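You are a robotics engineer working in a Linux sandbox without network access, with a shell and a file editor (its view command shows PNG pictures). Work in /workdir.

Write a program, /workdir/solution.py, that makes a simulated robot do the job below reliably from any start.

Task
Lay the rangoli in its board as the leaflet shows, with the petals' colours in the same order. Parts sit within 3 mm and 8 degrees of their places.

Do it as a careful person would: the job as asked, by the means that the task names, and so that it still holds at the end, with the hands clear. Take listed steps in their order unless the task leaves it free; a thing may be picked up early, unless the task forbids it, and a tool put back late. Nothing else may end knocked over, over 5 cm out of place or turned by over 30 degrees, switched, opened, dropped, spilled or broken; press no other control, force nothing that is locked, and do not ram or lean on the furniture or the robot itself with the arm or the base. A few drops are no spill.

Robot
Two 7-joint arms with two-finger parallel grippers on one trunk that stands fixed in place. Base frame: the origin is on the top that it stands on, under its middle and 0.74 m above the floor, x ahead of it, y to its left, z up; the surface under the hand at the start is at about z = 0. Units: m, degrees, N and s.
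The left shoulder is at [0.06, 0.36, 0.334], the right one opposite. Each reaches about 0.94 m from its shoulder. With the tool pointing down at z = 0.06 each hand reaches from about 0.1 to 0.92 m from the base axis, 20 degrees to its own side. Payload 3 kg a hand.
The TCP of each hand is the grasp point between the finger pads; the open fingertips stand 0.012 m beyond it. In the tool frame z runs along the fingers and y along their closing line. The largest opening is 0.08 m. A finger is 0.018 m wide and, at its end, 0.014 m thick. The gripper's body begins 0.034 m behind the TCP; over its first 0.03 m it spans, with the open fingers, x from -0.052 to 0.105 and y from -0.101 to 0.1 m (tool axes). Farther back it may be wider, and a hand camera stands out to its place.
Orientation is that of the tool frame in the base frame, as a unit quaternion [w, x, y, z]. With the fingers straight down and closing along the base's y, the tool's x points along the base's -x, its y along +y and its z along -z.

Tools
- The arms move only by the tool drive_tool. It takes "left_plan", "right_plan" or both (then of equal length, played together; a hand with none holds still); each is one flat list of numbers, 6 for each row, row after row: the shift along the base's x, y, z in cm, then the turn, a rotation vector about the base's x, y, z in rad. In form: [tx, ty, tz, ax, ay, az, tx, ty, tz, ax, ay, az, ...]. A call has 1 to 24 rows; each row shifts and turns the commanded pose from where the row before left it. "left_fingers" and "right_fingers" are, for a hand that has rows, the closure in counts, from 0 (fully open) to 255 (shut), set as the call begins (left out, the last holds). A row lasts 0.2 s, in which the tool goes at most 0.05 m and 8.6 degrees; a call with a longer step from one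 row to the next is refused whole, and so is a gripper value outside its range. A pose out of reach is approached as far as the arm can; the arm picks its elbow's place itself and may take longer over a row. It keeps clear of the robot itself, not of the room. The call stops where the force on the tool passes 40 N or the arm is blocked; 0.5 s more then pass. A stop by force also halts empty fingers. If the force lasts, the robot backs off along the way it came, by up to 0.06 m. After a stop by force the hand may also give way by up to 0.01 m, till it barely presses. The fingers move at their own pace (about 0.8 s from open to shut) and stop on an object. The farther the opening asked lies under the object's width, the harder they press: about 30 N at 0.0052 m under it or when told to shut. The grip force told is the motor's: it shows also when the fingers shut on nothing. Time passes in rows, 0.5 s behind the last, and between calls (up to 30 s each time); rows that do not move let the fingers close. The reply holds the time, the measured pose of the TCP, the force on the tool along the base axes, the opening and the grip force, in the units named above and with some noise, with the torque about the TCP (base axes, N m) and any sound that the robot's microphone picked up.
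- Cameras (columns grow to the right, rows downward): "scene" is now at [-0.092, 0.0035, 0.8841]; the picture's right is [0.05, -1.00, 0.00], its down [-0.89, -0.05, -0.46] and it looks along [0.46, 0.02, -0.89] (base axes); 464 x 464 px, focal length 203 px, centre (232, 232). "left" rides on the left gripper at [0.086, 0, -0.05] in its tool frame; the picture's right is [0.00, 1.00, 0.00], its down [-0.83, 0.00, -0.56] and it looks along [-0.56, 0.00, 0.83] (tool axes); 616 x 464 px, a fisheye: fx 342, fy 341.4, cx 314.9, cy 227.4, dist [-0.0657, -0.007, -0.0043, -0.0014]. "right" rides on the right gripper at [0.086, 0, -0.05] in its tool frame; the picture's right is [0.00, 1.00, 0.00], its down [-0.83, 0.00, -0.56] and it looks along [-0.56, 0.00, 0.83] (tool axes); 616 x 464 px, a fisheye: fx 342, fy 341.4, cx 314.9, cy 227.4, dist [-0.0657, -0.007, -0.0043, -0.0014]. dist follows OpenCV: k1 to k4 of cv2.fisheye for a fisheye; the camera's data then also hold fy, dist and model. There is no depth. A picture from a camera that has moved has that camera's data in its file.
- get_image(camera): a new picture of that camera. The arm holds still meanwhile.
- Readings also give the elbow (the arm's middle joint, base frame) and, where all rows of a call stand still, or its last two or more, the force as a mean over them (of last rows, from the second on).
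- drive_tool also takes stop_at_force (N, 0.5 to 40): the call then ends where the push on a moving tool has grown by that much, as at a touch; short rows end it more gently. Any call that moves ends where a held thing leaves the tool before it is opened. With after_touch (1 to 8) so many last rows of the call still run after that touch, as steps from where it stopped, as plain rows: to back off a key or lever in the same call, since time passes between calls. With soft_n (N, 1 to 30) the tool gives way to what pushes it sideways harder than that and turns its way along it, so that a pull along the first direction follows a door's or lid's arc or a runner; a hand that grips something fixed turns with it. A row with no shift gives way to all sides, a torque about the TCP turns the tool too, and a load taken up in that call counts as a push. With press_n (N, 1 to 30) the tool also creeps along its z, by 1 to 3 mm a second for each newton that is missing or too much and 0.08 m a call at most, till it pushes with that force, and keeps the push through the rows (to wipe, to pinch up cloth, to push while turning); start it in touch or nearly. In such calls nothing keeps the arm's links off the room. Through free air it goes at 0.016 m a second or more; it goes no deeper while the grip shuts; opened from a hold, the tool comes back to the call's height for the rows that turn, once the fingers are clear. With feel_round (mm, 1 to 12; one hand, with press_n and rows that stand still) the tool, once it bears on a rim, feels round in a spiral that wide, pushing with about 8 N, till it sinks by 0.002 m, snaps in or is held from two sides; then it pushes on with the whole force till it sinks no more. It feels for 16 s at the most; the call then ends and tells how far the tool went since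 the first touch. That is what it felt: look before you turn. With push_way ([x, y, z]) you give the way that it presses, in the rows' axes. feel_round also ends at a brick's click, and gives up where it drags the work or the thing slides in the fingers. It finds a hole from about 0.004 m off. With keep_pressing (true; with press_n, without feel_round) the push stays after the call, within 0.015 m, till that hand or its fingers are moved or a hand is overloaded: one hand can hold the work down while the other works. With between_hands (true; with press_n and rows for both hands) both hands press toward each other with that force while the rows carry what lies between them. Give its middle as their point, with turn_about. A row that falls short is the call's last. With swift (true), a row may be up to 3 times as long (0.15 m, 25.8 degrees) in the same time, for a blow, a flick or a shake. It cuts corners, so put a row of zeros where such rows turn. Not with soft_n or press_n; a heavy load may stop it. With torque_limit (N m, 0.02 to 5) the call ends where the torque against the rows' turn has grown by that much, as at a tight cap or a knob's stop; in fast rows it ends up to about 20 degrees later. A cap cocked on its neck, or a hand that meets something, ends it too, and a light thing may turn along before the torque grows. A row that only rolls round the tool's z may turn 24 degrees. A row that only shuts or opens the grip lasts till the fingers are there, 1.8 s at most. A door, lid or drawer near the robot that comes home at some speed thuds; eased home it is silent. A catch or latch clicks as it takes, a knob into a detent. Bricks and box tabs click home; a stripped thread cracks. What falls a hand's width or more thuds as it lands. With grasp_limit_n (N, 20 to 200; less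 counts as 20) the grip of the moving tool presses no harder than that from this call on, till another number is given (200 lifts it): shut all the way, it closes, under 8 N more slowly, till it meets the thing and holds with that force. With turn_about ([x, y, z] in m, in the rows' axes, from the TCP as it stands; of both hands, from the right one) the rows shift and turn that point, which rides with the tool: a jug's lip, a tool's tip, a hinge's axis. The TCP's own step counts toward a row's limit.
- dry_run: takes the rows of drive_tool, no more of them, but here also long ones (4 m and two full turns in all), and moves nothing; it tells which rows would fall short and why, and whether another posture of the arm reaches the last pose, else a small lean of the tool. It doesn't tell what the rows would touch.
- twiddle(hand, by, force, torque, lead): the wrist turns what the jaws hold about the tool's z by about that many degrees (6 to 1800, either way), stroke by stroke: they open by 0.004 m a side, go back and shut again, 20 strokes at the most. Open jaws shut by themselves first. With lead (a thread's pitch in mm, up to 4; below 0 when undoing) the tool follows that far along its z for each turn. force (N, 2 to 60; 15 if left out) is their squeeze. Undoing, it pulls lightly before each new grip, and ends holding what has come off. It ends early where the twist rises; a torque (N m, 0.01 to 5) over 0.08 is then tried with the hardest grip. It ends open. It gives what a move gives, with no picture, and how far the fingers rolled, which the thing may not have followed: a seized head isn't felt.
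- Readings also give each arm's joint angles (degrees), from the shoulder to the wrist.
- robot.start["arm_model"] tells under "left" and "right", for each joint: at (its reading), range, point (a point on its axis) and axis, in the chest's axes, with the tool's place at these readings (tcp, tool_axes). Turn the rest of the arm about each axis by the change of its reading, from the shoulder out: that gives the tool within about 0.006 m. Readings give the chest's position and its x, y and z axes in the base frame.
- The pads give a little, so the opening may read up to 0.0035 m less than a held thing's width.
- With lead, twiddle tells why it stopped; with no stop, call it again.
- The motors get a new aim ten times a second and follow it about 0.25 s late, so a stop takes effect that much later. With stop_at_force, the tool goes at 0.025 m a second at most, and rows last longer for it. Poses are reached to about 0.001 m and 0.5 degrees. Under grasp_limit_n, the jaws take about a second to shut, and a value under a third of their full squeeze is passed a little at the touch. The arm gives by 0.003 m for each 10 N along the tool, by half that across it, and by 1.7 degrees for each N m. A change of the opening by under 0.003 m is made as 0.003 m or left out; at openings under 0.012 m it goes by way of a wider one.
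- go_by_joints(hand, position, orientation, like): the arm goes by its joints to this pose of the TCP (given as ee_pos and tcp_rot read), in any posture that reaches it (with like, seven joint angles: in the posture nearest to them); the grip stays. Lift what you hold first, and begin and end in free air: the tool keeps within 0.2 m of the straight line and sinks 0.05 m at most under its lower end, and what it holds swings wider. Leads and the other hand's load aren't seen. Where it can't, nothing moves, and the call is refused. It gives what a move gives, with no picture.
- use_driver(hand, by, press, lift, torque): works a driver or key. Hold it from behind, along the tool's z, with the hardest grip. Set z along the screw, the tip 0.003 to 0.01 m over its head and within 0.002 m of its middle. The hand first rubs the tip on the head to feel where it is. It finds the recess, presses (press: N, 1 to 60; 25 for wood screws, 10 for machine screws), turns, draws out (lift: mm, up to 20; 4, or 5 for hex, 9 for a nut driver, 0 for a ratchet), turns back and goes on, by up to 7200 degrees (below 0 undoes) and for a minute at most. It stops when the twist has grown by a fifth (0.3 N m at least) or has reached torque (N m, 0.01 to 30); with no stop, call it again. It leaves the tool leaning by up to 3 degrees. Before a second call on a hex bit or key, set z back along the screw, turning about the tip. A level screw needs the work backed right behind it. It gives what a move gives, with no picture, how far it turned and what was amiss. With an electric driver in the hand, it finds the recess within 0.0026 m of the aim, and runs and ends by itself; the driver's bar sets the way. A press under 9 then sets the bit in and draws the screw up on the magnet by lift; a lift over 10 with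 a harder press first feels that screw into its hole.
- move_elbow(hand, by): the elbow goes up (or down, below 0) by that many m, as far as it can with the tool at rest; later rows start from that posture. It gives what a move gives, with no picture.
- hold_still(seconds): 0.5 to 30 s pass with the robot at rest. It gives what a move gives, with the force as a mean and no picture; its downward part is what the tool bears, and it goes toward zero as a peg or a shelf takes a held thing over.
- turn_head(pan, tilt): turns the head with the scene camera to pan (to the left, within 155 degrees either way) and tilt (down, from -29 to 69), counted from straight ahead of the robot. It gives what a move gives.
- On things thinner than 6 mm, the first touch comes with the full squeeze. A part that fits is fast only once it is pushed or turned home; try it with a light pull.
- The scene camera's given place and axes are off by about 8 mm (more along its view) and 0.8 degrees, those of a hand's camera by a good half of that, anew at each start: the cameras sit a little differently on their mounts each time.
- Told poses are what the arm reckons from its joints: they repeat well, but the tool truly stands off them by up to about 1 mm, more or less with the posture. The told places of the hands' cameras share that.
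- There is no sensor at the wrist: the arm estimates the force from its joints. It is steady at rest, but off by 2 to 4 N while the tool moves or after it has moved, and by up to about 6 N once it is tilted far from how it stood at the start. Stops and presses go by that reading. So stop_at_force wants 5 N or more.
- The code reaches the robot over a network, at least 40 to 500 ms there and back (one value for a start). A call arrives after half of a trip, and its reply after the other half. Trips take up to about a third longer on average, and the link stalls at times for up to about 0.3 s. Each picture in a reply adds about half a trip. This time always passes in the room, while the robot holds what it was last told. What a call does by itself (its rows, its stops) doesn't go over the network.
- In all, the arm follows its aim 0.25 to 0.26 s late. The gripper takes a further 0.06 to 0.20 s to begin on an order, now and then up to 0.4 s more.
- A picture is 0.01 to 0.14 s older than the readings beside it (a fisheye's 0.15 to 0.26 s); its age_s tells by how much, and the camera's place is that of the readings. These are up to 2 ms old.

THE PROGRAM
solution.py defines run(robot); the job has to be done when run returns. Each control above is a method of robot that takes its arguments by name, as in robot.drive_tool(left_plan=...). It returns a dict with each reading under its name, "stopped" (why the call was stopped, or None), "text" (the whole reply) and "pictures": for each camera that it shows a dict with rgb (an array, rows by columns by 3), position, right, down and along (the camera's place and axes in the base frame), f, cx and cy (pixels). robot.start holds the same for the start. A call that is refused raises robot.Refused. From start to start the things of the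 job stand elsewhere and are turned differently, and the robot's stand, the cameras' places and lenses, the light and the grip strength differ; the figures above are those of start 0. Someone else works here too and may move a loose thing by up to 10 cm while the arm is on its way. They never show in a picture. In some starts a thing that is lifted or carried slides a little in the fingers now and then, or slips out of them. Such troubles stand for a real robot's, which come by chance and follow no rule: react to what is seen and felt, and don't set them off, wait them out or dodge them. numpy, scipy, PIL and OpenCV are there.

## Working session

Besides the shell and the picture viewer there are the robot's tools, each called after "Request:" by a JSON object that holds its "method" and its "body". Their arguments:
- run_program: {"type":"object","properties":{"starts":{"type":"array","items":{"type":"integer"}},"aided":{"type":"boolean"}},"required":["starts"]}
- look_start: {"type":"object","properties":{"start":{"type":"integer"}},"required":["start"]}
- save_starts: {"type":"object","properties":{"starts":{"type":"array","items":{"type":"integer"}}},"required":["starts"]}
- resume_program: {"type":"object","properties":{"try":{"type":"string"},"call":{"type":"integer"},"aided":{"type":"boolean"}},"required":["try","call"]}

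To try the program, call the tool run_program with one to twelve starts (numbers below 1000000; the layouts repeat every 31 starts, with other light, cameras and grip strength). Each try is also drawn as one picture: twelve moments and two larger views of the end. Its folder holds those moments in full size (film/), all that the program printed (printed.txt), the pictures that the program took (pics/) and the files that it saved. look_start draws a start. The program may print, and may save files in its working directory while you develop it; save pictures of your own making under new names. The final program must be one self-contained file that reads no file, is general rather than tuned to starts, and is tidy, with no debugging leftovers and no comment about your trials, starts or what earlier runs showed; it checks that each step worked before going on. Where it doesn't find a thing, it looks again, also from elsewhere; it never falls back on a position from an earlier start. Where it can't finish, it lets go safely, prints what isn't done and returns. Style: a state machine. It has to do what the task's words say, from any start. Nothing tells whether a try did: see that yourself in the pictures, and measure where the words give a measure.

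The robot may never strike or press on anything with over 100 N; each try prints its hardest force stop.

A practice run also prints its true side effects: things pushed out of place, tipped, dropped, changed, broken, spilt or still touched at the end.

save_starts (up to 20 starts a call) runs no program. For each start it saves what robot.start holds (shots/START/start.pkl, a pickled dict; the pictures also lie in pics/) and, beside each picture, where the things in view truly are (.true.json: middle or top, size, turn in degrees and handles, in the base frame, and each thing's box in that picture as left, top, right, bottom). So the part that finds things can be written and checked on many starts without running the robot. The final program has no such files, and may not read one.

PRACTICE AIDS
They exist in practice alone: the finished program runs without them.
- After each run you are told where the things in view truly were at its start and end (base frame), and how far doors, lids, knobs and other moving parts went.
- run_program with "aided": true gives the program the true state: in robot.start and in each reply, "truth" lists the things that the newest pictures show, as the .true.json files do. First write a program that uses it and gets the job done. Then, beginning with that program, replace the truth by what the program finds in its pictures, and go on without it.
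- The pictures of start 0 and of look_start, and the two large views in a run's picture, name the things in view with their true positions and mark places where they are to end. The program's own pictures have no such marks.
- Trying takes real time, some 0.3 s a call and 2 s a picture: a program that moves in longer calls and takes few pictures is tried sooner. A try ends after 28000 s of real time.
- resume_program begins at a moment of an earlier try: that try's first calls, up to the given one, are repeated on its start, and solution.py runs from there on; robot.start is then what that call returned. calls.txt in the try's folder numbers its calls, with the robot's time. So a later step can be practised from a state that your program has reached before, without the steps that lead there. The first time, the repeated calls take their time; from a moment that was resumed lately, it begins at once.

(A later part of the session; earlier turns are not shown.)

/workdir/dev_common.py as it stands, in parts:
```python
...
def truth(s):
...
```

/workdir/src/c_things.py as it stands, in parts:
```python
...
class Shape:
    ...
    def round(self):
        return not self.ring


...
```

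```bash
cd /workdir && cat src/f_board.py
```

```text
# ---------------------------------------------------------------- finding the board and the leaflet

HUES = {"red": 0, "orange": 15, "yellow": 44, "green": 133, "blue": 218, "pink": 328}
# The leaflet's six pictures: middle on the page, radius and brightness. The last shows the rangoli from above.
PANELS = np.array([(0.197, 0.138, 0.052, 0.15), (0.197, 0.0, 0.052, 0.5), (0.197, -0.137, 0.052, 0.5),
                   (0.056, 0.139, 0.048, 0.5), (0.073, 0.0, 0.06, 0.15), (0.067, -0.135, 0.054, 0.15)])


def paint(rgb, colour):
    """How strongly pixels show a colour."""
    if colour == "white":
        return rgb.min(-1)
    hue = np.radians(HUES[colour] - np.array([0, 120, 240]))
    return rgb @ np.float32(np.cos(hue)) - 1.5 * np.abs(rgb @ np.float32(np.sin(hue)))


def purity(rgb, colour):
    """The same, whatever the exposure."""
    return paint(rgb, colour) / (rgb.max(-1) + 40)


def saturation(rgb):
    return np.ptp(rgb, axis=-1) / (rgb.max(-1) + 40)


def spread_of(spans, steps):
    """Changes of pose on a grid: spans and steps go with the first arguments of pose()."""
    return grid(*(np.arange(-round(span / step), round(span / step) + 1) * step for span, step in zip(spans, steps)))


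def best_match(view, image, points, tones, near, spans, steps):
    """The level pose at which a pattern of points and tones fits an image best, and how well (up to 1)."""
    spans, steps = np.array(spans, float), np.array(steps, float)
    for _ in range(3):
        frames = pose(*(spread_of(spans, steps) + [*near[:3, 3], yaw_of(near)]).T)
        smooth = cv2.GaussianBlur(image, (0, 0), max(0.4 * steps[0] * view.scale(near[:3, 3]), 0.5))
        pixels = view.project(carry(frames, points))
        shown = read_pixels(view.clear, pixels).astype(float)
        seen, meant = (shown * (values - (shown * values).sum(1, keepdims=True) / (shown.sum(1, keepdims=True) + 1e-9))
                       for values in (read_pixels(smooth, pixels), tones))
        scores = (seen * meant).sum(1) / (np.linalg.norm(seen, axis=1) * np.linalg.norm(meant, axis=1) + 1e-9)
        scores *= np.minimum(shown.mean(1) / 0.5, 1)
        near = frames[scores.argmax()]
        spans, steps = np.where(spans > 0, steps, 0), steps / 3
    return near, scores.max()


def spot_board(view, near, span):
    """The board as a dark red disc, or None. Its turn stays unknown."""
    inner = np.vstack([circle(radius, BOARD_TOP, count) for radius, count in ((0.05, 8), (0.1, 16), (0.138, 32))])
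    outer = circle(0.172, 0, 32)
    redness = np.clip(purity(view.rgb, "red"), 0, 0.2)
    board, score = best_match(view, redness, np.vstack([inner, outer]), np.r_[np.ones(len(inner)), np.zeros(len(outer))],
                              near, (span, span, 0, 0), (0.015, 0.015, 1, 1))
    return board if score > 0.5 else None


def spot_rims(view, near):
    """The board by the white rims of its pockets, or None."""
    def rims(out):
        return np.vstack([circle(0.026 + out, RIM_TOP, 12)]
                         + [carry(pose(yaw=turn + first), teardrop(a + out, b + out, RIM_TOP, count, shift=shape.ring))
                            for shape, first, a, b, count in ((SMALL, 0, 0.021, 0.0156, 8), (LARGE, 30, 0.0335, 0.0247, 12))
                            for turn in range(0, 360, 60)])

    white, dark = rims(0.0035), rims(-0.003)
    board, score = best_match(view, paint(view.rgb, "white"), np.vstack([white, dark]),
                              np.r_[np.ones(len(white)), np.zeros(len(dark))], near,
                              (0.016, 0.016, 0.008, 30), (0.004, 0.004, 0.008, 3))
    return board if score > 0.5 else None


def sight_dots(view, colour, dots, frame):
    """Those of a thing's dots that show near their expected places, and their pixels."""
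    patch = spread_of((0.004, 0.004, 0), (0.0005, 0.0005, 1))
    patch = patch[np.linalg.norm(patch, axis=1) < 0.0041]
    places = dots
    for _ in range(3):
        values = view.sample(view.paint(colour), carry(frame, places[:, None] + patch))
        low, high = np.percentile(values, 30, axis=1), values.max(1)
        weights = np.clip(values - (0.6 * low + 0.4 * high)[:, None], 1e-6, None)
        weights /= weights.sum(1, keepdims=True)
        places = places + weights @ patch
    good = ((weights @ (patch ** 2).sum(1) < 0.0021 ** 2) & (high > 1.4 * low + 8)
            & view.sample(view.clear, carry(frame, places[:, None] + patch / 2)).all(1)
            & (np.linalg.norm(places - dots, axis=1) < 0.005))
    return dots[good], view.project(carry(frame, places[good]))


def adjust(frame, misfit, spread):
    """The pose near `frame` with the least misfit in pixels, outliers aside.

    spread: by how much the arguments of pose() may be expected to change.
    """
    change, step = np.zeros(6), 1e-3
    for _ in range(8):
        trials = misfit(frame @ pose(*((change + step * np.eye(7, 6)) * spread).T)).reshape(7, -1)
        error, slopes = trials[6], (trials[:6] - trials[6]) / step
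        weighted = slopes / (1 + (error / max(0.6, 1.5 * np.median(np.abs(error)))) ** 2)
        change -= np.linalg.solve(weighted @ slopes.T + np.eye(6), weighted @ error + change)
    return frame @ pose(*change * spread)


def fit_dots(view, colour, all_dots, near, spread, fewest):
    """The exact pose of a dotted thing as this camera sees it, or None."""
    frame = near
    for _ in range(2):
        dots, pixels = sight_dots(view, colour, all_dots, frame)
        if len(dots) < fewest:
            return None
        frame = adjust(near, lambda trial: view.project(carry(trial, dots)) - pixels, spread)
    errors = np.linalg.norm(view.project(carry(frame, dots)) - pixels, axis=1)
    return frame if (errors < max(1.2, 0.0006 * view.scale(frame[:3, 3]))).sum() >= fewest else None


def measure_board(view, near):
    fewest = max(0.45 * view.sample(view.clear, carry(near, BOARD_DOTS)).sum(), 10)
    return fit_dots(view, "white", BOARD_DOTS, near, np.array([0.01, 0.01, 0.002, 3, 0.2, 0.2]), fewest)


def locate_board(view, near, span):
    """The board's exact pose within a span of where it was, or None. Of its six like turns, the nearest."""
    board = spot_board(view, levelled(near), span)
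    for step in (spot_rims, measure_board):
        board = None if board is None else step(view, board)
    return None if board is None else board @ pose(yaw=-60 * round((yaw_of(board) - yaw_of(near)) / 60))


def calibrate(views, board):
    """How a hand's camera really sits on its mount, from views of the board out of different directions."""
    spread = np.array([0.005, 0.005, 0.005, 0.5, 0.5, 0.5, 0.02, 0.02, 0.0001, 5])
    board = levelled(board)
    sightings = [(view, *sight_dots(view, "white", BOARD_DOTS, seen)) for view, seen in views]

    def residuals(change):
        mount, place = pose(*(change * spread)[:6]), board @ pose(*(change * spread)[6:])
        return np.concatenate([(view.project(carry(place, dots), view.told @ mount) - pixels).ravel()
                               for view, dots, pixels in sightings] + [change])

    change = least_squares(residuals, np.zeros(10), loss="soft_l1").x * spread
    return pose(*change[:6]), board @ pose(*change[6:])


def spot_leaflet(view, near, spans):
    """The leaflet by its six round pictures, or None."""
    page = grid(np.linspace(0.012, 0.252, 13), np.linspace(-0.2, 0.2, 21), [0])
    inside = np.clip(0.5 + (PANELS[:, 2] - np.linalg.norm(page[:, None, :2] - PANELS[:, :2], axis=-1)) / 0.008, 0, 1)
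    leaflet, score = best_match(view, view.rgb[..., 1].copy(), carry(PAGE, page), 1 - inside @ (1 - PANELS[:, 3]),
                                near, spans, (0.02, 0.02, 1, 8))
    return leaflet if score > 0.6 else None


def read_design(view, leaflet):
    """The slots with the colours that the leaflet's view from above gives them, or None where it is unclear.

    What is up on the page lies along the board's first large pocket.
    """
    middle, radius = leaflet @ PAGE @ pose(*PANELS[-1, :2]), PANELS[-1, 2]
    disc = np.vstack([circle(0.93 * radius, 0, 32), circle(1.07 * radius, 0, 32)])
    frames = middle @ pose(*spread_of((0.012, 0.012, 0.006), (0.001, 0.001, 0.003)).T)
    brightness = view.sample(view.paint("white"), carry(frames, disc))
    middle = frames[(brightness[:, 32:] - brightness[:, :32]).sum(1).argmax()]
    slots = [Slot(DISH, "red", pose(z=BOARD_TOP)), Slot(LIGHT, "white", pose(z=BOARD_TOP + DISH_FLOOR))]
    for shape, first in ((SMALL, 0), (LARGE, 30)):
        patch = grid(np.linspace(-0.3, 0.1, 7) * shape.length, np.linspace(-0.3, 0.3, 7) * shape.width, [0])
        for turn in range(first, 360, 60):
            on_board = pose(yaw=turn) @ pose(x=shape.ring, z=BOARD_TOP)
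            points = carry(middle, carry(pose(yaw=-30) @ levelled(on_board), patch) * radius / BOARD_RADIUS)
            rgb = view.sample(view.rgb, points)
            ranking = sorted((np.percentile(purity(rgb, name), 75), name) for name in HUES if name != "red")
            (second, _), (best, colour) = ranking[-2:]
            if best < max(0.1, 1.3 * second) or not view.sample(view.clear, points).all():
                return None
            slots.append(Slot(shape, colour, on_board))
    return slots


def colour_gains(views):
    """Gains that make the board's white rims neutral in a camera's pictures."""
    ring = circle(0.0295, RIM_TOP, 24)
    white = np.median([view.sample(view.raw, carry(board, ring)) for view, board in views], axis=1).sum(0)
    return white.mean() / white
```

```bash
cd /workdir && cat src/g_parts.py
```

```text
# ---------------------------------------------------------------- finding the parts

class Marks:
    """Level contours of a part that show in a picture.

    Each is given with the range of slopes in which it shows: how far the camera stands out beyond it, over its height.
    It is either the edge of the part's colour or a white line on it.
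    """

    def __init__(self, *contours):
        self.points = np.vstack([points for points, _, _ in contours])
        self.along = np.vstack([np.roll(points, -1, 0) - np.roll(points, 1, 0) for points, _, _ in contours])
        self.along /= np.linalg.norm(self.along, axis=1, keepdims=True)
        self.outward = np.cross(self.along, [0, 0, 1])
        self.slopes = np.array([slopes for points, slopes, _ in contours for _ in points])
        self.line = np.array([kind == "line" for points, _, kind in contours for _ in points])

    def showing(self, view, frames):
        to_camera = carry(np.linalg.inv(frames), view.place[None]) - self.points
        slope = (to_camera * self.outward).sum(-1) / np.maximum(to_camera[..., 2], 0.003)
        behind_rim = (np.abs(frames[..., 2, 3:] - RIM_TOP) < 0.014) & (self.points[:, 2] < 0.006)
        return (slope > self.slopes[:, 0]) & (slope < self.slopes[:, 1]) & ~behind_rim


NEAR_SIDE, FAR_SIDE, FAR_IF_STEEP, ALL_ROUND = (0.02, np.inf), (-np.inf, 0.02), (-0.6, 0.02), (-np.inf, np.inf)
MARKS = {
    LARGE: Marks((teardrop(0.02885, 0.0197, 0.0201, 36, 1.0, -0.0007), ALL_ROUND, "line"),
                 (teardrop(0.0336, 0.0244, 0.0042, 36, 0.88), NEAR_SIDE, "edge"),
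                 (teardrop(0.0336, 0.0242, 0.0182, 36, 0.88), FAR_IF_STEEP, "edge")),
    SMALL: Marks((teardrop(0.0162, 0.0106, 0.0202, 32, 1.05, -0.0008), ALL_ROUND, "line"),
                 (teardrop(0.0207, 0.0151, 0.0041, 32, 0.89), NEAR_SIDE, "edge"),
                 (teardrop(0.0206, 0.0146, 0.019, 32, 0.89), FAR_IF_STEEP, "edge")),
    DISH: Marks((circle(0.0259, 0.0018, 48), NEAR_SIDE, "edge"), (circle(0.026, 0.0198, 48), FAR_SIDE, "edge"),
                (circle(0.0197, 0.0198, 20)[::-1], ALL_ROUND, "edge")),
    LIGHT: Marks((circle(0.0186, 0.0019, 32), NEAR_SIDE, "edge"), (circle(0.0184, 0.0172, 48), ALL_ROUND, "edge"))}
LYING = np.array([0.005, 0.005, 0.0001, 10, 0.1, 0.1])      # what a part's pose may be off by, for adjust()
PERCHED = np.array([0.005, 0.005, 0.002, 10, 4, 4])


def likeliest(view, shape, colour, frames):
    """The few of many poses at which a part covers its colour best and its marks stand out."""
    marks = MARKS[shape]
    inner, outer = (view.project(carry(frames, marks.points + np.where(marks.line, *by)[:, None] * marks.outward))
                    for by in ((0, -0.002), (-0.003, 0.0025)))
    own, white = ([read_pixels(view.paint(name), pixels) for pixels in (inner, outer)] for name in (colour, "white"))
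    shown = read_pixels(view.clear, inner) * read_pixels(view.clear, outer)
    edges = marks.showing(view, frames) & ~marks.line
    level = np.percentile(own[0], 95) + 1e-6
    covered = np.minimum(np.where(marks.line, own[1], own[0]) / level, 0.4)
    contrast = edges * (own[0] - own[1]) / level + marks.line * (white[0] - white[1]) / np.percentile(white[0], 95)
    frames = frames[np.argsort(-(shown * (contrast + 1.5 * covered)).sum(1))]
    for _ in range(3):
        if len(frames):
            yield frames[0]
            frames = frames[np.linalg.norm(carry(frames, marks.points) - carry(frames[0], marks.points), axis=-1).max(1) > 0.006]


def trace(view, shape, colour, frame, reach):
    """Looks for a part's marks across their expected places.

    Returns the marks in view, the pixels where they were found, the directions looked in, and their strengths.
    """
    marks = MARKS[shape]
    points = carry(frame, marks.points)
    pixels = view.project(points)
    across = (view.project(carry(frame, marks.points + 1e-4 * marks.along)) - pixels) @ [[0, 1], [-1, 0]]
    across /= np.linalg.norm(across, axis=1, keepdims=True)
    scale = view.scale(frame[:3, 3])
    width = max(0.0009 * scale, 1.2)
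    steps = np.linspace(-1, 1, 21) * max(reach * scale, 1.5)

    def profile(image, shift):
        return read_pixels(image, pixels[:, None] + (steps + shift)[:, None] * across[:, None])

    own, white = view.paint(colour), view.paint("white")
    response = np.where(marks.line[:, None],
                        profile(white, 0) - (profile(white, 1.7 * width) + profile(white, -1.7 * width)) / 2,
                        profile(own, -width) - profile(own, width))
    weights = np.clip(response - 0.7 * response.max(1, keepdims=True), 1e-9, None)
    found = pixels + (weights @ steps / weights.sum(1))[:, None] * across
    shown = marks.showing(view, frame) & profile(view.clear, 0)[:, 5:-5].all(1)
    return shown, found, across, response.max(1)


def refine(view, shape, colour, start, spread):
    """A part's pose near a good guess, and the share of its marks that were found where they belong."""
    marks, frame = MARKS[shape], start
    level = np.percentile(view.sample(view.paint(colour), carry(frame, face_of(shape))), 70)
    for reach in (0.003, 0.002, 0.0012):
        shown, found, across, strength = trace(view, shape, colour, frame, reach)
        used = shown & (strength > 0.1 * level)
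        if used.sum() < 12:
            return frame, 0.0

        def misfit(trial):
            return ((view.project(carry(trial, marks.points[used])) - found[used]) * across[used]).sum(-1)

        frame = adjust(start, misfit, spread)
    close = np.abs(misfit(frame)) < max(0.0006 * view.scale(frame[:3, 3]), 0.7)
    return frame, close.sum() / max(shown.sum(), 0.7 * marks.showing(view, frame).sum())


def face_of(shape):
    """Points on a part's top that are of its own colour."""
    radius = (0.43 if shape is DISH else 0.27) * shape.width
    return circle(radius, shape.height - 0.001, 14) * [shape.length / shape.width, 1, 1]


def shows_colour(view, shape, colour, frame):
    """Whether the picture has a part's colour at this pose; of the tea light, also its flame."""
    points = face_of(shape)
    if shape is LIGHT:
        flame = purity(view.sample(view.rgb, carry(frame, grid([0], [0], [0.022, 0.025, 0.028]))), "yellow")
        return flame.max() > 0.1 and np.median(saturation(view.sample(view.rgb, carry(frame, points)))) < 0.25
    rgb = view.sample(view.rgb, carry(frame, np.vstack([points, points - [0, 0, 0.009]])))
    purities = {name: np.percentile(purity(rgb, name), 70) for name in HUES}
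    return max(purities, key=purities.get) == colour and purities[colour] > (0.36 if colour == "red" else 0.15)


def fit_part(view, shape, colour, frames, spread):
    """The part near one of these poses, or None."""
    best, best_share = None, 0.5
    for start in likeliest(view, shape, colour, frames):
        frame, share = refine(view, shape, colour, start, spread)
        if share > best_share and shows_colour(view, shape, colour, frame):
            best, best_share = Part(shape, colour, frame, np.linalg.norm(frame[:3, 3] - view.place)), share
        if best_share > 0.75:
            break
    if best and shape is DISH:
        turns = pose(yaw=np.arange(-15, 15, 1.5))
        turn = turns[view.sample(view.paint("yellow"), carry(best.frame @ turns, DISH_DOTS)).sum(1).argmax()]
        exact = fit_dots(view, "yellow", DISH_DOTS, best.frame @ turn, spread, 6)
        if exact is not None:
            best.frame = exact @ turn.T
    return best


def well_seen(view, world, points):
    offsets = view.place - points
    distance = np.linalg.norm(offsets, axis=-1)
    return (distance < 0.48) & (offsets[..., 2] > 0.5 * distance) & view.sees(points, world)


def plan_beneath(view, height, step):
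    """A level raster of points round the camera."""
    steps = np.arange(-0.48, 0.48, step)
    return (grid(steps, steps, [height]) + [*view.place[:2], 0]).reshape(len(steps), len(steps), 3)


def blobs(view, world, shape, colour):
    """Places where a patch of about a part's size and colour shows, with the strongest first."""
    cells = plan_beneath(view, 0.011, 0.004)
    cells[np.linalg.norm(cells[..., :2] - world.board[:2, 3], axis=-1) < BOARD_RADIUS, 2] += BOARD_TOP
    pixels = view.project(cells)
    own = cv2.morphologyEx(read_pixels(view.paint(colour), pixels), cv2.MORPH_CLOSE, np.ones((5, 5)))
    core, around = (cv2.GaussianBlur(own, (0, 0), share * shape.width / 0.004) for share in (0.4, 0.9))
    strength = (core - around) / (cv2.GaussianBlur(read_pixels(view.rgb, pixels).max(-1), (0, 0), 2) + 40)
    peaks = (strength > 0.04) & (strength == cv2.dilate(strength, np.ones((7, 7))))
    if shape is LIGHT:
        peaks &= cv2.dilate(purity(read_pixels(view.rgb, pixels), "yellow"), np.ones((9, 9))) > 0.1
    places = cells[peaks][np.argsort(-strength[peaks])]
    return places[well_seen(view, world, places) & (np.linalg.norm(places - world.board[:3, 3], axis=1) < 0.75)]


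def fit_standing(view, world, shape, colour, near, span, turn):
    """A part that stands on the table or on the board near a pose, or None."""
    foot = world.foot_height(near[:3, 3], shape)
    changes = spread_of((span, span, 0, 0 if shape.round else turn), (0.0035, 0.0035, 1, 12))
    return fit_part(view, shape, colour, levelled(near, foot) @ pose(*changes.T), PERCHED if foot else LYING)


def hidden_by(view, points, parts):
    """Whether parts stand between points and the camera."""
    towards = (view.place - points) / (view.place[2] - points[:, 2:])
    rays = points + np.linspace(0.001, 0.04, 9)[:, None, None] * towards
    return to_posts(rays, [post for part in parts for post in part.posts()]).min(0) < 0


def take_in(view, world, kinds):
    """Brings the world's parts up to date with a picture. Returns those that it shows."""
    seen = []
    for part in list(world.parts):
        face = carry(part.frame, face_of(part.shape)) + [0, 0, 0.003]
        others = [other for other in world.parts if other is not part]
        if (well_seen(view, world, face) & ~hidden_by(view, face, others)).mean() < 0.7:
            continue
        fresh = fit_standing(view, world, part.shape, part.colour, part.frame, 0.007, 24)
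        if fresh:
            seen.append(part)
            if fresh.seen_from < 1.1 * part.seen_from or apart(fresh.frame, part.frame) > 0.002 + 0.012 * fresh.seen_from:
                part.frame, part.seen_from = fresh.frame, fresh.seen_from
        elif not shows_colour(view, part.shape, part.colour, part.frame):
            world.parts.remove(part)
    for shape, colour in kinds:
        for place in blobs(view, world, shape, colour):
            known = [part for part in world.parts if part in seen or part.seen_from < 0.8 * np.linalg.norm(place - view.place)]
            if hidden_by(view, place[None], [part for part in known if shape is not LIGHT or part.shape is not DISH])[0]:
                continue
            middle = view.ground(view.project(place), world.foot_height(place, shape) + 0.011)[0]
            fresh = fit_standing(view, world, shape, colour, pose(*middle), 0.0175, 174)
            if fresh:
                same = [part for part in world.parts if part.shape is shape and apart(part.frame, fresh.frame) < 0.8 * shape.width]
                if not any(part in seen for part in same):
                    world.parts = [part for part in world.parts if part not in same] + [fresh]
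                    seen.append(fresh)
    return seen


def spot_mug(view, world):
    """The middle of the mug's dark rim, or None."""
    cells = plan_beneath(view, MUG_HEIGHT, 0.0025)
    brightness = view.sample(view.paint("white"), cells)
    around = cv2.morphologyEx(brightness, cv2.MORPH_CLOSE, np.ones((5, 5)))
    lines = np.minimum(5 * (around - brightness) / (around + 20), 1) * view.sample(view.clear, cells)
    radii = np.linalg.norm(spread_of((0.05, 0.05), (0.0025, 0.0025)), axis=1).reshape(41, 41)
    rim, inside = np.exp(-((radii - MUG_RADIUS) / 0.0015) ** 2), radii < MUG_RADIUS - 0.008
    scores = cv2.filter2D(lines, -1, rim / rim.sum() - 2 * inside / inside.sum())
    places = cells[scores > 0.43][np.argsort(-scores[scores > 0.43])]
    places = places[view.sees(places, world) & (np.linalg.norm(places - world.board[:3, 3], axis=1) > 2 * BOARD_RADIUS)]
    return places[0] if len(places) else None


def looks_bare(view, world, spots):
    """Whether the table shows nothing but its even top round these spots."""
    brightness = view.sample(view.paint("white"), spots[:, None] + spread_of((0.04, 0.04, 0), (0.01, 0.01, 1)))
    low, high = np.percentile(brightness, (3, 97), axis=1)
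    return well_seen(view, world, spots) & (low > 0.7 * high)
```

```bash
cd /workdir && cat src/h_arms.py src/i_job.py; cat dev_log.py build.sh dev_plan.py
```

```text
# ---------------------------------------------------------------- driving the robot

ROW_TIME, MOST_ROWS = 0.2, 24
TOUCH_FORCE = 8.0


class Arms:
    """The robot's controls in terms of poses, with its last readings."""

    def __init__(self, robot):
        self.robot, self.reading = robot, robot.start
        self.aim = {hand: self.tool(hand) for hand in HANDS}

    def joints(self, hand):
        return np.array(self.reading[f"{hand}_joint angles"], float)

    def tool(self, hand):
        w, x, y, z = self.reading[f"{hand}_tcp_rot"]
        return join(np.array(self.reading[f"{hand}_ee_pos"], float), Rotation.from_quat([x, y, z, w]).as_matrix())

    def width(self, hand):
        return self.reading[f"{hand}_width"]

    def rows(self, hand, legs):
        """Rows that lead from the present aim through the legs, each a pose and a speed."""
        rows, last = [], self.aim[hand]
        for target, speed in legs:
            shift = target[:3, 3] - last[:3, 3]
            turn = Rotation.from_matrix(target[:3, :3] @ last[:3, :3].T).as_rotvec()
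            count = int(max(np.linalg.norm(shift) / (speed * ROW_TIME), np.degrees(np.linalg.norm(turn)) / 7)) + 1
            rows += [np.r_[shift * 100, turn] / count] * count
            last = target
        return np.array(rows)

    def in_reach(self, hand, *targets):
        rows = self.rows(hand, [(target, 0.2) for target in targets])[:MOST_ROWS]
        return "fall short" not in self.robot.dry_run(**{f"{hand}_plan": rows.ravel().tolist()})["text"]

    def drive(self, hand, *legs, feeling=False, opening=None):
        """Moves along straight legs. Returns whether the hand went all the way."""
        rows, extras = self.rows(hand, legs), {}
        if feeling:
            extras["stop_at_force"] = TOUCH_FORCE
        if opening is not None:
            extras[f"{hand}_fingers"] = round(255 * (1 - min(opening / FULL_OPENING, 1)))
        for first in range(0, len(rows), MOST_ROWS):
            plan = rows[first:first + MOST_ROWS].ravel().tolist()
            self.reading = self.robot.drive_tool(**{f"{hand}_plan": plan}, **extras)
            if self.reading["stopped"]:
                break
        arrived = not self.reading["stopped"] and np.linalg.norm((self.tool(hand) - legs[-1][0])[:3, 3]) < 0.004
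        self.aim[hand] = legs[-1][0] if arrived else self.tool(hand)
        return arrived

    def fingers(self, hand, opening):
        self.drive(hand, (self.aim[hand], 1), opening=opening)

    def swing(self, hand, goal, splits=3):
        """Goes straight through joint space, in pieces short enough for the controller to take them so."""
        way = np.linspace(self.joints(hand), goal, 13)
        places = tool_pose(hand, way)[:, :3, 3]
        sinks = places[:, 2].min() < places[[0, -1], 2].min() - 0.006
        bulges = np.linalg.norm(places - np.linspace(places[0], places[-1], 13), axis=1).max() > 0.13
        middle = way[places[:, 2].argmin() if sinks else 6]
        if (sinks or bulges) and splits:
            return self.swing(hand, middle, splits - 1) and self.swing(hand, goal, splits - 1)
        target = tool_pose(hand, goal)
        x, y, z, w = Rotation.from_matrix(target[:3, :3]).as_quat().tolist()
        try:
            self.reading = self.robot.go_by_joints(hand=hand, position=target[:3, 3].tolist(),
                                                   orientation=[w, x, y, z], like=goal.tolist())
        except self.robot.Refused:
            long = splits and np.abs(goal - way[0]).max() > 25
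            return bool(long) and self.swing(hand, middle, splits - 1) and self.swing(hand, goal, splits - 1)
        arrived = not self.reading["stopped"] and np.linalg.norm((self.tool(hand) - target)[:3, 3]) < 0.006
        self.aim[hand] = target if arrived else self.tool(hand)
        return arrived

    def view(self, camera):
        """A picture taken after the arm has come to rest."""
        time.sleep(0.35)
        picture = self.robot.get_image(camera=camera)["pictures"][camera]
        return View(picture, camera, self.tool(camera), self.width(camera)) if camera in HANDS else View(picture)


# ---------------------------------------------------------------- the job

MOST_SETBACKS = 14          # in a row, without a part being laid
MOST_SURVEYS = 4
HELD = np.array([0.004, 0.004, 0.0015, 8, 3, 3])


class GiveUp(Exception):
    pass


class Job:
    """The state machine. Each state is a method that returns the next one."""

    def __init__(self, robot):
        self.arms, self.world = Arms(robot), World()
        self.planner = Planner(self.world, self.arms.joints)
        self.cameras = {hand: (np.eye(4), 1) for hand in HANDS}
        self.hand = "right"         # the one at work; the other is parked
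        self.slots, self.errand, self.holding = [], None, False
        self.spots, self.bare = None, None
        self.setbacks = self.surveys = 0

    def run(self):
        state = self.stand_back
        while state:
            try:
                state = state()
            except (GiveUp, self.arms.robot.Refused) as trouble:
                print(f"Giving up: {trouble}")
                state = None if state == self.finish else self.finish

    # ------------------------------------------------------------ moving and looking

    def rise(self, hand, height):
        """Takes a hand straight up, if it is lower than that."""
        aim = self.arms.aim[hand]
        if aim[2, 3] < height - 0.002:
            self.arms.drive(hand, (raised(aim, height - aim[2, 3]), 0.15))

    def travel(self, hand, goal, load=None, without=()):
        """Brings an arm into a posture, after parking the other. Returns whether it got there."""
        if hand != self.hand:
            if not self.travel(self.hand, PARKED):
                return False
            self.hand = hand
        for lift in (0, 0.05):
            self.rise(hand, self.arms.aim[hand][2, 3] + lift)
            route = self.planner.route(hand, goal, self.arms.width(hand), load, without)
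            if route and all(self.arms.swing(hand, joints) for joints in route):
                return True
            if self.arms.reading["stopped"] and load is not None:
                break
        return False

    def picture(self):
        return self.arms.view(self.hand).correct(*self.cameras[self.hand])

    def visit(self, hands, target, distance, yaws=range(0, 360, 30), tilts=(25, 10, -5)):
        """Brings the camera of the first hand that can to where it looks at a target."""
        for hand in hands:
            joints = self.planner.viewpoint(hand, target, distance, yaws, tilts)
            if joints is not None and self.travel(hand, joints):
                return True
        return False

    def nearest_hands(self, target):
        return sorted(HANDS, key=lambda hand: np.linalg.norm(target - SHOULDER[hand]) - 0.2 * (hand == self.hand))

    def measure_board(self, view):
        """The board as this picture shows it, or None. If it has been moved, so have the parts on it."""
        world = self.world
        board = measure_board(view, world.board)
        if board is None:
            board = locate_board(view, world.board, 0.12)
        if board is not None and np.abs(carry(board, BOARD_DOTS) - carry(world.board, BOARD_DOTS))[:, :2].max() > 0.004:
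            print("The board has been moved")
            for part in world.parts:
                if apart(part.frame, world.board) < BOARD_RADIUS:
                    part.frame = levelled(board) @ np.linalg.inv(world.board) @ part.frame
            world.board = levelled(board)
        return board

    def observe(self, view=None):
        """Brings the world up to date with a picture. Returns the parts that it shows."""
        view, world = view or self.picture(), self.world
        if apart(view.tool, world.board) < BOARD_RADIUS:
            board = self.measure_board(view)
            if board is not None:
                view.frame = world.board @ np.linalg.inv(board) @ view.frame
        mug = spot_mug(view, world)
        if mug is not None:
            world.mug = mug
        self.bare |= looks_bare(view, world, self.spots)
        return take_in(view, world, dict.fromkeys((slot.shape, slot.colour) for slot in self.slots))

    def open_slots(self):
        return [slot for slot in self.slots if not any(slot.holds(part, self.world.board) for part in self.world.parts)]

    def is_laid(self, part):
        return any(slot.holds(part, self.world.board) for slot in self.slots)

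    def loose_parts(self):
        return [part for part in self.world.parts if not self.is_laid(part)]

    def setback(self, what, then):
        print(what)
        self.setbacks += 1
        if self.setbacks > MOST_SETBACKS:
            raise GiveUp("too many setbacks")
        return then

    # ------------------------------------------------------------ getting to know the table

    def stand_back(self):
        for hand in HANDS:
            self.rise(hand, 0.36)
        for hand in HANDS:
            self.hand = hand
            if not self.travel(hand, PARKED):
                raise GiveUp(f"the {hand} arm cannot get out of the way")
        return self.find_board

    def overviews(self):
        """Pictures of the whole table: from the head, then from high above with the hands."""
        yield self.arms.view("scene")
        for pan in (0, 35, -35):
            self.arms.robot.turn_head(pan=pan, tilt=62)
            yield self.arms.view("scene")
        for hand in HANDS:
            for y in (0.15, -0.15):
                if self.visit([hand], np.array([0.45, y, 0]), 0.55):
                    yield self.picture()

    def find_board(self):
        world = self.world
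        for view in self.overviews():
            if world.board is None:
                world.board = spot_board(view, pose(x=0.4), 0.45)
            if world.leaflet is None:
                world.leaflet = spot_leaflet(view, pose(x=0.55), (0.2, 0.5, 0, 24))
            if world.board is not None and world.leaflet is not None:
                world.unknown_below = MUG_HEIGHT + 0.01
                spots = spread_of((0.38, 0.38, 0), (0.02, 0.02, 1))
                self.spots = spots[np.linalg.norm(spots, axis=1) < 0.38] + world.board[:3, 3]
                self.bare = np.zeros(len(self.spots), bool)
                return self.calibrate
        raise GiveUp("the board or the leaflet is not to be seen")

    def calibrate(self):
        """Looks at the board from several sides with each hand, to learn where its camera truly sits."""
        world = self.world
        for hand in HANDS:
            middle, views = world.board[:3, 3], []
            heading = np.degrees(np.arctan2(*(middle - SHOULDER[hand])[1::-1]))
            for distance, turn in ((0.3, 180), (0.25, 90), (0.22, -20), (0.3, 45), (0.25, 135), (0.3, -60), (0.35, 90)):
                yaws = heading + MIRROR[hand] * turn + np.array([0, 30, -30])
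                if len(views) < 3 and self.visit([hand], middle, distance, yaws):
                    view = self.picture()
                    board = locate_board(view, world.board, 0.12)
                    if board is not None:
                        views.append((view, board))
                        world.board = levelled(board)
            if len(views) < 2:
                return self.setback(f"The {hand} hand has had no good look at the board", self.calibrate)
            mount, world.board = calibrate(views, world.board)
            self.cameras[hand] = mount, colour_gains(views)
        return self.read_leaflet

    def read_leaflet(self):
        world = self.world
        for distance, turn in ((0.22, 0), (0.26, 25), (0.26, -25), (0.32, 0)):
            target = carry(world.leaflet @ PAGE, PANELS[-1:, :3] * [1, 1, 0])[0]
            yaws = yaw_of(world.leaflet) + turn + np.array([0, 25, -25])
            if self.visit(self.nearest_hands(target), target, distance, yaws, (-20, -5)):
                view = self.picture()
                leaflet = spot_leaflet(view, world.leaflet, (0.1, 0.1, 0, 8))
                if leaflet is not None:
                    world.leaflet, self.slots = leaflet, read_design(view, leaflet) or []
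                if self.slots:
                    world.board = world.board @ pose(yaw=-60 * round((yaw_of(world.board) + 30 - yaw_of(leaflet)) / 60))
                    print("The leaflet shows, anticlockwise:", ", ".join(slot.colour for slot in self.slots[2:]))
                    return self.survey
        raise GiveUp("the leaflet cannot be read")

    def survey(self):
        """Looks over the table from above, each time from where most of it is still unseen."""
        world = self.world
        self.surveys += 1
        if self.surveys > MOST_SURVEYS:
            raise GiveUp("a part is missing or out of reach")
        cells = grid(np.arange(0.03, 0.72, 0.025), np.arange(-0.85, 0.86, 0.025), [0.01])
        cells = cells[(np.linalg.norm(cells - world.board[:3, 3], axis=1) < 0.66)
                      & (to_trunk(cells) > 0.015) & (world.to_leaflet(cells) > 0.015)]
        unseen, height = np.ones(len(cells), bool), 0.33 - 0.04 * (self.surveys - 1)
        for part in self.loose_parts():
            part.seen_from = np.inf
        for hand in (self.hand, OTHER[self.hand]):
            lookouts = np.reshape(self.planner.lookouts(hand, height), (-1, 7))
            if not len(lookouts) or not self.travel(hand, lookouts[joint_distance(lookouts, self.arms.joints(hand)).argmin()]):
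                continue
            self.arms.fingers(hand, FULL_OPENING)
            view = self.picture()
            mount = np.linalg.inv(view.tool) @ view.frame
            covers = np.array([overlooks(view, world, cells, tool_pose(hand, joints) @ mount) for joints in lookouts])
            own_side = (cells[:, 1] * MIRROR[hand] < 0) | (hand != self.first_side(hand))
            while True:
                if view:
                    self.observe(view)
                    unseen &= ~overlooks(view, world, cells, view.frame)
                gains = (covers & unseen & own_side).sum(1)
                best = (gains / (1 + 0.3 * joint_distance(lookouts, self.arms.joints(hand)))).argmax()
                if gains[best] < 4:
                    break
                covers[best] = False
                view = self.travel(hand, lookouts[best]) and self.picture()
        world.unknown_below = 0
        print("On the table:", ", ".join(map(str, self.loose_parts())))
        return self.choose
import pickle,time,numpy as np
class Logged:
    """records every call and reply"""
    def __init__(s,robot,verbose=True):
        s._r=robot; s.start=robot.start; s.Refused=robot.Refused; s.log=[('start',{},robot.start)]; s.truth=robot.start.get('truth'); s.verbose=verbose; s.tag=None
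    def __getattr__(s,name):
        f=getattr(s._r,name)
        def call(**kw):
            try: r=f(**kw)
            except s.Refused as e:
                s.log.append((name,kw,('refused',str(e)))); print('   REFUSED',name,kw.get('hand'),np.round(kw.get('position',0),3),np.round(kw.get('like',0)),str(e)[:200]); raise
            if r.get('truth'): s.truth=r['truth']
            r=dict(r); r['tag']=s.tag
            s.log.append((name,kw,r))
            if r.get('stopped'): print('   STOPPED',name,r['stopped'])
            if name=='dry_run' and 'short' in r['text']: print('   DRY',r['text'][:300])
            if name=='go_by_joints':
                d=np.abs(np.array(r[kw['hand']+'_joint angles'])-kw['like']).max()
                if d>8: print('   posture off by',round(d),np.round(kw['like']),r[kw['hand']+'_joint angles'])
            return r
        return call
    def save(s): pickle.dump(s.log,open('log.pkl','wb'))
cd /workdir && cat src/[a-z]_*.py > rangoli.py
import sys,time
from dev_common import truth,load
from rangoli import *
np.set_printoptions(precision=3,suppress=True,linewidth=200)
def parts_from(T):
    out=[]
    for t in T:
        n=t['name']; c=t['centre']
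        if 'petal' in n: sh=LARGE if 'large' in n else SMALL; col=n.split()[1]
        elif 'dish' in n: sh,col=DISH,'red'
        elif 'light' in n: sh,col=LIGHT,'white'
        else: continue
        out.append(Part(sh,col,pose(c[0],c[1],t['foot_top_z'][0],yaw=t['yaw'])))
    return out
def world_from(T):
    w=World(); w.unknown_below=0
    for t in T:
        c=t['centre']
        if t['name']=='rangoli board': w.board=pose(c[0],c[1],0,yaw=wrap(t['yaw'],60))
        if t['name']=='leaflet': w.leaflet=pose(c[0],c[1],0,yaw=wrap(t['yaw']+90,180))@pose(x=-LEAFLET_DEPTH/2)
        if 'mug' in t['name']: w.mug=np.array([c[0],c[1]+.016,.08])
    w.parts=parts_from(T); return w
def slots_std():
    S=[Slot(DISH,'red',pose(z=BOARD_TOP)),Slot(LIGHT,'white',pose(z=BOARD_TOP+DISH_FLOOR))]
    for k in range(6): S.append(Slot(SMALL,['green','yellow'][k%2],pose(yaw=-60*k)@pose(x=SMALL.ring,z=BOARD_TOP)))
    for k in range(6): S.append(Slot(LARGE,['orange','pink','blue'][k%3],pose(yaw=30-60*k)@pose(x=LARGE.ring,z=BOARD_TOP)))
    return S
if __name__=='__main__':
  print(tool_pose('right',PARKED))
  for s in map(int,sys.argv[1:]):
    w=world_from(truth(s)); S=slots_std(); done=[]; w.mug=w.mug if w.mug is not None else np.array([.68,w.board[1,3]+.53,.08]); J={h:PARKED.copy() for h in HANDS}; P=Planner(w,lambda h:J[h]); hand='right'
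    spots=grid(np.arange(.1,.66,.02),np.arange(-.7,.7,.02)); spots=spots[np.linalg.norm(spots-w.board[:2,3],axis=1)<.38]; log=[]; t0=time.time()
    for sh in LAYING_ORDER:
        while True:
            todo=[p for p in w.parts if p.shape is sh and p not in done]
            if not todo: break
            es=[e for p in todo if (e:=P.laying(p,S,hand))]
            if not es:
                es=[e for p in todo if (e:=P.shifting(p,S,spots))]
            if not es:
                print('  STUCK',[(str(p),p.frame[:2,3],round(yaw_of(p.frame))) for p in todo]); w.parts=[p for p in w.parts if p not in todo]; break
            e=min(es,key=lambda e:e.cost)
            if e.hand!=hand: J[hand]=PARKED.copy()
            hand=e.hand
            r1=P.route(hand,e.pick_joints,e.pick.opening); J[hand]=e.pick_joints
            if e.part.shape.round: G=[Grip(pose(yaw=y)@e.pick.grip.on_part,e.pick.grip.width,0) for y in range(0,360,15)]
            else: G=[e.pick.grip]
            R=[r for g in G if (r:=P.place_reach(hand,e.part,g,e.goal))]
            q=min(((c+joint_distance(j,J[hand]),tuple(j)) for r in R for c,j in zip(r.costs,r.joints)))[1]; q=np.array(q)
            b=e.part.balls(); b[:,:3]=carry(np.linalg.inv(e.pick.grip.on_part),b[:,:3])
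            r2=P.route(hand,q,e.pick.grip.width,b,(e.part,))
            zmax=0
            if r2:
                for a,b2 in zip([J[hand]]+r2,r2): zmax=max(zmax,tool_pose(hand,np.linspace(a,b2,10))[:,2,3].max())
            J[hand]=q
            tilt=round(180-lean_of(e.pick.tool))
            if not e.slot or not r1 or not r2 or e.cost>5 or zmax>.16: print('   ',e.part,e.part.frame[:2,3],hand,'slot' if e.slot else e.goal[:2,3],'tilt',tilt,'cost %.1f'%e.cost,e.pick_joints.round(),r1 and len(r1),r2 and len(r2),'zmax %.2f'%zmax)
            log.append(hand[0].upper() if e.slot else hand[0])
            e.part.frame=e.goal
            if e.slot: done.append(e.part); S.remove(e.slot)
    print(s,''.join(log),round(time.time()-t0,1),flush=True)
```

```bash
cd /workdir && cat solution.py | tail -n 190; ls runs; cat dev_common.py
```

```text
import sys; sys.path.insert(0,'/workdir')
from dev_plan import *
from dev_log import Logged
def run(robot):
    R=Logged(robot); import contextlib
    with open('out.txt','w') as f, contextlib.redirect_stdout(f):
        try: work(R)
        finally: R.save()
def things(R):
    T=R.truth
    return T['things'] if isinstance(T,dict) else T
def work(R):
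    leaf=world_from(things(R)).leaflet; A=Arms(R); w=World(); P=Planner(w,A.joints); t0=time.time()
    def go(h,q,load=None,without=()):
        r=P.route(h,q,A.width(h),load,without)
        if r is None: print('   NO ROUTE'); return False
        return all(A.swing(h,x) for x in r)
    for h in HANDS:
        T=A.aim[h].copy(); T[2,3]=max(T[2,3],.36); A.drive(h,(T,.2)); go(h,PARKED)
    R.tag='scene'; A.view('scene'); w2=world_from(things(R)); w.board,w.leaflet,w.parts,w.strangers=w2.board,leaf,w2.parts,np.array([[.68,w2.board[1,3]+.53,.055,.085]])
    w.unknown_below=.09
    cells=grid(np.arange(.03,.7,.03),np.arange(-.84,.85,.03),[.01]); cells=cells[np.linalg.norm(cells[:,:2]-w.board[:2,3],axis=1)<.62]
    cells=cells[(to_trunk(cells)>.02)&(w.to_leaflet(cells)>.02)]; unseen=np.ones(len(cells),bool)
    def snap(h,tag):
        R.tag=tag; v=A.view(h); unseen[v.sees(cells,w)&(v.scale(cells)>700)]=False
        for p in parts_from(things(R)):
            if not any(apart(p.frame,q.frame)<.01 for q in w.parts) and tag=='survey': w.parts.append(p)
        return v
    for h in HANDS:
        B=w.board[:3,3]; az=np.degrees(np.arctan2(*(B-SHOULDER[h])[1::-1]))
        for d,yaw,tilts,off in ((.34,180,(25,10),0),(.25,90,(5,20),-.03),(.22,-20,(0,15),-.05)):
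            q=P.viewpoint(h,B+[off,0,0],d,az+MIRROR[h]*yaw+np.array([0,30,-30]),tilts)
            if q is not None and go(h,q): v=snap(h,'board')
            else: print('no board view',h,d)
        if h=='right':
            q=P.viewpoint(h,carry(w.leaflet,np.array([[.025,-.135,.066]]))[0],.22,yaw_of(w.leaflet)+np.array([0,25,-25]),(-20,-5))
            if q is not None and go(h,q): snap(h,'leaflet')
        L=P.lookouts(h,.33); mount=np.linalg.inv(v.tool)@v.frame
        cover=[]
        for q in L:
            f=tool_pose(h,q)@mount; cover.append(v.sees(cells,w,f)&(np.linalg.norm(cells-f[:3,3],axis=1)<.48))
        cover=np.array(cover); mine=(cells[:,1]*-MIRROR[h]>0) if h=='left' else np.ones(len(cells),bool)
        while True:
            g=(cover&unseen&mine).sum(1); k=np.argmax(g/(1+.3*joint_distance(np.array(L),A.joints(h))))
            if g[k]<8: break
            if go(h,L[k]): snap(h,'survey')
            cover[k]=False
        print(h,'lookouts',len(L),'unseen',unseen.sum(),len(cells),round(time.time()-t0))
        if h=='left': go(h,PARKED)
    print('parts',len(w.parts)); w.unknown_below=0; S=slots_std(); hand='right'
    spots=grid(np.arange(.15,.62,.02),np.arange(-.5,.5,.02))
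    def find(part,near):
        c=[p for p in parts_from(things(R)) if (p.shape,p.colour)==(part.shape,part.colour)]
        return min(c,key=lambda p:apart(p.frame,near)) if c else None
    for sh in LAYING_ORDER:
      for n in range(12):
        todo=[p for p in w.parts if p.shape is sh and not any(x.part is p for x in S)]
        if not todo: break
        es=[e for p in todo if (e:=P.laying(p,S,hand))] or [e for p in todo if (e:=P.shifting(p,S,spots))]
        if not es: print('STUCK'); break
        e=min(es,key=lambda e:e.cost); part=e.part; G=e.pick.grip
        if e.hand!=hand: go(hand,PARKED)
        h=hand=e.hand
        print(len(R.log)-1,part,part.frame[:2,3],h,e.slot,'tilt',round(180-lean_of(e.pick.tool)),e.pick_joints.round(),round(time.time()-t0))
        if not go(h,e.pick_joints): P.failed.append((h,e.pick.tool,e.pick_joints)); continue
        snap(h,'pick'); p=find(part,part.frame)
        if p is None or apart(p.frame,part.frame)>.005:
            print('   moved'); snap('right' if 0 else h,'pick'); R.tag='x'; A.view('scene'); p=find(part,part.frame); part.frame=p.frame; continue
        T=e.pick.tool; top=A.aim[h]
        if not A.in_reach(h,T): P.failed.append((h,T,e.pick_joints)); continue
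        if not A.drive(h,(raised(T,.03),.025),(raised(T,.016),.025),(T,.015),feeling=True,opening=e.pick.opening): print('   descent',A.tool(h)[:3,3]-T[:3,3])
        A.fingers(h,0); wd=A.width(h); err=(A.tool(h)-T)[:3,3]*1000; jl=A.joints(h)
        A.drive(h,(raised(T,.03),.1),(top,.12))
        if A.width(h)<.01: print('   LOST at lift'); snap(h,'lost'); A.fingers(h,.07); R.tag='x'; A.view('scene'); part.frame=find(part,part.frame).frame; continue
        GG=[Grip(pose(yaw=y)@G.on_part,G.width,0) for y in (range(0,360,15) if sh.round else (0,))]
        opts=[(c+joint_distance(j,A.joints(h)),j,r) for g in GG if (r:=P.place_reach(h,part,g,e.goal)) for c,j in zip(r.costs,r.joints)]
        _,q,r=min(opts,key=lambda o:o[0])
        b=part.balls(); b[:,:3]=carry(np.linalg.inv(G.on_part),b[:,:3])
        ok=go(h,q,b,(part,))
        if A.width(h)<.01: print('   LOST'); snap(h,'lost'); A.fingers(h,.07); R.tag='x'; A.view('scene'); part.frame=find(part,part.frame).frame; continue
        if not ok: print('   carry failed'); return
        snap(h,'hover'); top=A.aim[h]; T=r.tool
        p=find(part,A.tool(h)); exp=A.tool(h)@np.linalg.inv(r.grip.on_part); off=(p.frame-exp)[:3,3]*1000
        if not A.in_reach(h,T): print('   place out of reach')
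        A.drive(h,(raised(T,.04),.12),(raised(T,.012),.12)); e1=(A.tool(h)-raised(T,.012))[:3,3]*1000
        ok=A.drive(h,(raised(T,.007),.02),(T,.006),feeling=True); e2=(A.tool(h)-T)[:3,3]*1000; F=A.reading[h+'_contact_force']
        A.fingers(h,A.width(h)+.008); A.drive(h,(raised(A.aim[h],.035),.08),(top,.15)); snap(h,'placed'); p=find(part,e.goal)
        print('   w',wd,'err',err.round(1),'inhand',off.round(1),round(wrap(yaw_of(p.frame)-yaw_of(exp))),'down',ok,e1.round(1),e2.round(1),F,'end',((p.frame-e.goal)[:3,3]*1000).round(1),round(wrap(yaw_of(p.frame)-yaw_of(e.goal))))
        part.frame=p.frame
        if e.slot: e.slot.part=part
    for d in (.3,.22):
        q=P.viewpoint(hand,w.board[:3,3],d,range(0,360,30),(25,10)); go(hand,q); A.fingers(hand,.08); snap(hand,'final')
    go(hand,PARKED); print('clock',A.reading['clock'],round(time.time()-t0))
002_start1
004_start0
005_start0
006_start0
007_start0
008_start0
009_start0
010_start0
011_start1
011_start11
011_start18
011_start25
011_start28
011_start4
import pickle, json, numpy as np, cv2
def load(s):
    return pickle.load(open(f'/workdir/shots/{s}/start.pkl','rb'))
def truth(s):
    th={}
    out=[]
    for c in ('scene','left','right'):
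        for t in json.load(open(f'/workdir/shots/{s}/pics/000_{c}.true.json'))['things']:
            k=(t['name'],tuple(t['centre']))
            if k not in th:
                th[k]=1; out.append(t)
    return out
def save(name,rgb):
    cv2.imwrite('/workdir/pics/'+name,cv2.cvtColor(np.ascontiguousarray(rgb),cv2.COLOR_RGB2BGR))
def project(cam,P):
    P=np.asarray(P,float)
    d=P-np.asarray(cam['position'])
    x=d@np.asarray(cam['right']); y=d@np.asarray(cam['down']); z=d@np.asarray(cam['along'])
    if cam.get('model')=='fisheye':
        r=np.hypot(x,y); th=np.arctan2(r,z); k=cam['dist']; t2=th*th
        td=th*(1+t2*(k[0]+t2*(k[1]+t2*(k[2]+t2*k[3]))))
        s=td/np.maximum(r,1e-9)
        s=np.where(th<1.35,s,1e4)
        return np.stack([cam['cx']+cam['f']*x*s,cam['cy']+cam['fy']*y*s],-1)
    return np.stack([cam['cx']+cam['f']*x/z,cam['cy']+cam['f']*y/z],-1)
def rect(cam,o,u,v,nu,nv):
    U,V=np.meshgrid(np.arange(nu),np.arange(nv))
    P=np.asarray(o)+U[...,None]*np.asarray(u)+V[...,None]*np.asarray(v)
    uv=project(cam,P).astype(np.float32)
    return cv2.remap(cam['rgb'],uv[...,0],uv[...,1],cv2.INTER_CUBIC)
```

```bash
cd /workdir && cat dev_data.py | head -80; python - <<'E'
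from dev_common import truth
for t in truth(0): print(t['name'], [round(x,3) for x in t['centre']], t.get('size'), t.get('yaw'))
E
```

```text
import pickle,glob,sys
from dev_plan import *
from dev_common import save
def shots(run):
    L=pickle.load(open(f'/workdir/runs/{run}/log.pkl','rb')); last=L[0][2]; out=[]
    for i,(n,kw,r) in enumerate(L):
        if n=='get_image':
            c=kw['camera']; p=r['pictures'][c]
            if c in HANDS:
                w,x,y,z=last[c+'_tcp_rot']; T=join(np.array(last[c+'_ee_pos']),Rotation.from_quat([x,y,z,w]).as_matrix())
                v=View(p,c,T,last[c+'_width'])
            else: v=View(p)
            v.tag=r.get('tag'); t=r.get('truth'); v.truth=(t['things'] if isinstance(t,dict) else t) or []; v.i=i; v.run=run; v.width=last.get(c+'_width'); out.append(v)
        if isinstance(r,dict) and 'left_ee_pos' in r: last=r
    return out
def runs(*pats): return [p.split('/')[-2] for q in pats for p in sorted(glob.glob(f'/workdir/runs/{q}/log.pkl'))]
def u8(a): return np.clip(a,0,255).astype(np.uint8)
def sheet(name,ims,cols,scale=1):
    ims=[u8(i) for i in ims]
    if scale!=1: ims=[cv2.resize(i,None,fx=scale,fy=scale,interpolation=cv2.INTER_AREA if scale<1 else cv2.INTER_CUBIC) for i in ims]
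    while len(ims)%cols: ims.append(ims[0]*0)
    save(name,np.vstack([np.hstack(ims[i:i+cols]) for i in range(0,len(ims),cols)]))
def draw(im,v,P,col=(0,255,0),r=1):
    for p in v.project(np.asarray(P)).reshape(-1,2):
        if abs(p).max()<3000: cv2.circle(im,(int(round(p[0]*8)),int(round(p[1]*8))),int(r*8),col,-1,cv2.LINE_AA,3)
def calibrated(r):
    """views of a run with mount errors from all board-like views, true board yaw convention"""
    import os
    V=shots(r); s=int(r.split('start')[1]); w=world_from(truth(s)); f=f'/workdir/runs/{r}/mount.pkl'
    if not os.path.exists(f):
        M={}
        for h in HANDS:
            seen=[]
            for v in V:
                if v.hand==h and v.tag in('board','hover','final') and len(seen)<9 and np.linalg.norm(v.place[:2]-w.board[:2,3])<.25:
                    b=spot_rims(v,w.board); b=b if b is None else measure_board(v,b)
                    if b is not None: seen.append((v,b@pose(yaw=-60*round((yaw_of(b)-yaw_of(w.board))/60))))
            M[h]=calibrate(seen,w.board)[0],colour_gains(seen[:3])
        pickle.dump(M,open(f,'wb'))
    M=pickle.load(open(f,'rb'))
    for v in V:
        if v.hand: v.correct(*M[v.hand])
    return w,V
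def around(f,span=.009,turn=180,shape=None):
    c=spread_of((span,span,0,0 if shape.round else turn),(.003,.003,1,10))
    return f@pose(*c.T)
def crop(v,p,f,size=150,half=.05,marks=True):
    c=v.project(carry(p.frame,np.array([[0,0,.01]])))[0]; k=size/(2*half*v.scale(p.frame[:3,3])); A=np.array([[k,0,size/2-k*c[0]],[0,k,size/2-k*c[1]]])
    im=u8(cv2.warpAffine(v.rgb,A,(size,size),flags=cv2.INTER_CUBIC)).copy()
    if f is not None:
        m=MARKS[p.shape]
        for q in v.project(carry(f,m.points[m.showing(v,f)]))*k+A[:,2]: cv2.circle(im,(int(q[0]*8),int(q[1]*8)),7,(0,255,255),-1,cv2.LINE_AA,3)
    return im
rangoli board [0.365, -0.065, 0.012] [0.304, 0.304, 0.023] -95.0
small yellow petal [0.438, -0.357, 0.01] [0.042, 0.024, 0.02] -117.0
small green petal [0.156, -0.155, 0.01] [0.042, 0.024, 0.02] -101.0
small yellow petal [0.432, -0.264, 0.01] [0.042, 0.024, 0.02] 160.0
small green petal [0.337, -0.263, 0.01] [0.042, 0.024, 0.02] 175.0
small yellow petal [0.617, -0.347, 0.01] [0.042, 0.024, 0.02] -23.0
small green petal [0.36, -0.323, 0.01] [0.042, 0.024, 0.02] 167.0
large pink petal [0.198, 0.229, 0.01] [0.067, 0.038, 0.02] -11.0
large orange petal [0.602, 0.323, 0.01] [0.067, 0.038, 0.02] -125.0
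large blue petal [0.337, 0.205, 0.01] [0.067, 0.038, 0.02] -101.0
large pink petal [0.29, 0.356, 0.01] [0.067, 0.038, 0.02] 23.0
large orange petal [0.487, 0.345, 0.01] [0.067, 0.038, 0.02] -119.0
large blue petal [0.465, 0.236, 0.01] [0.067, 0.038, 0.02] -86.0
lamp dish [0.344, -0.405, 0.01] [0.052, 0.052, 0.02] -164.0
tea light [0.511, -0.306, 0.017] [0.037, 0.037, 0.033] -152.0
leaflet [0.659, 0.032, 0.133] [0.42, 0.193, 0.265] -89.0
```

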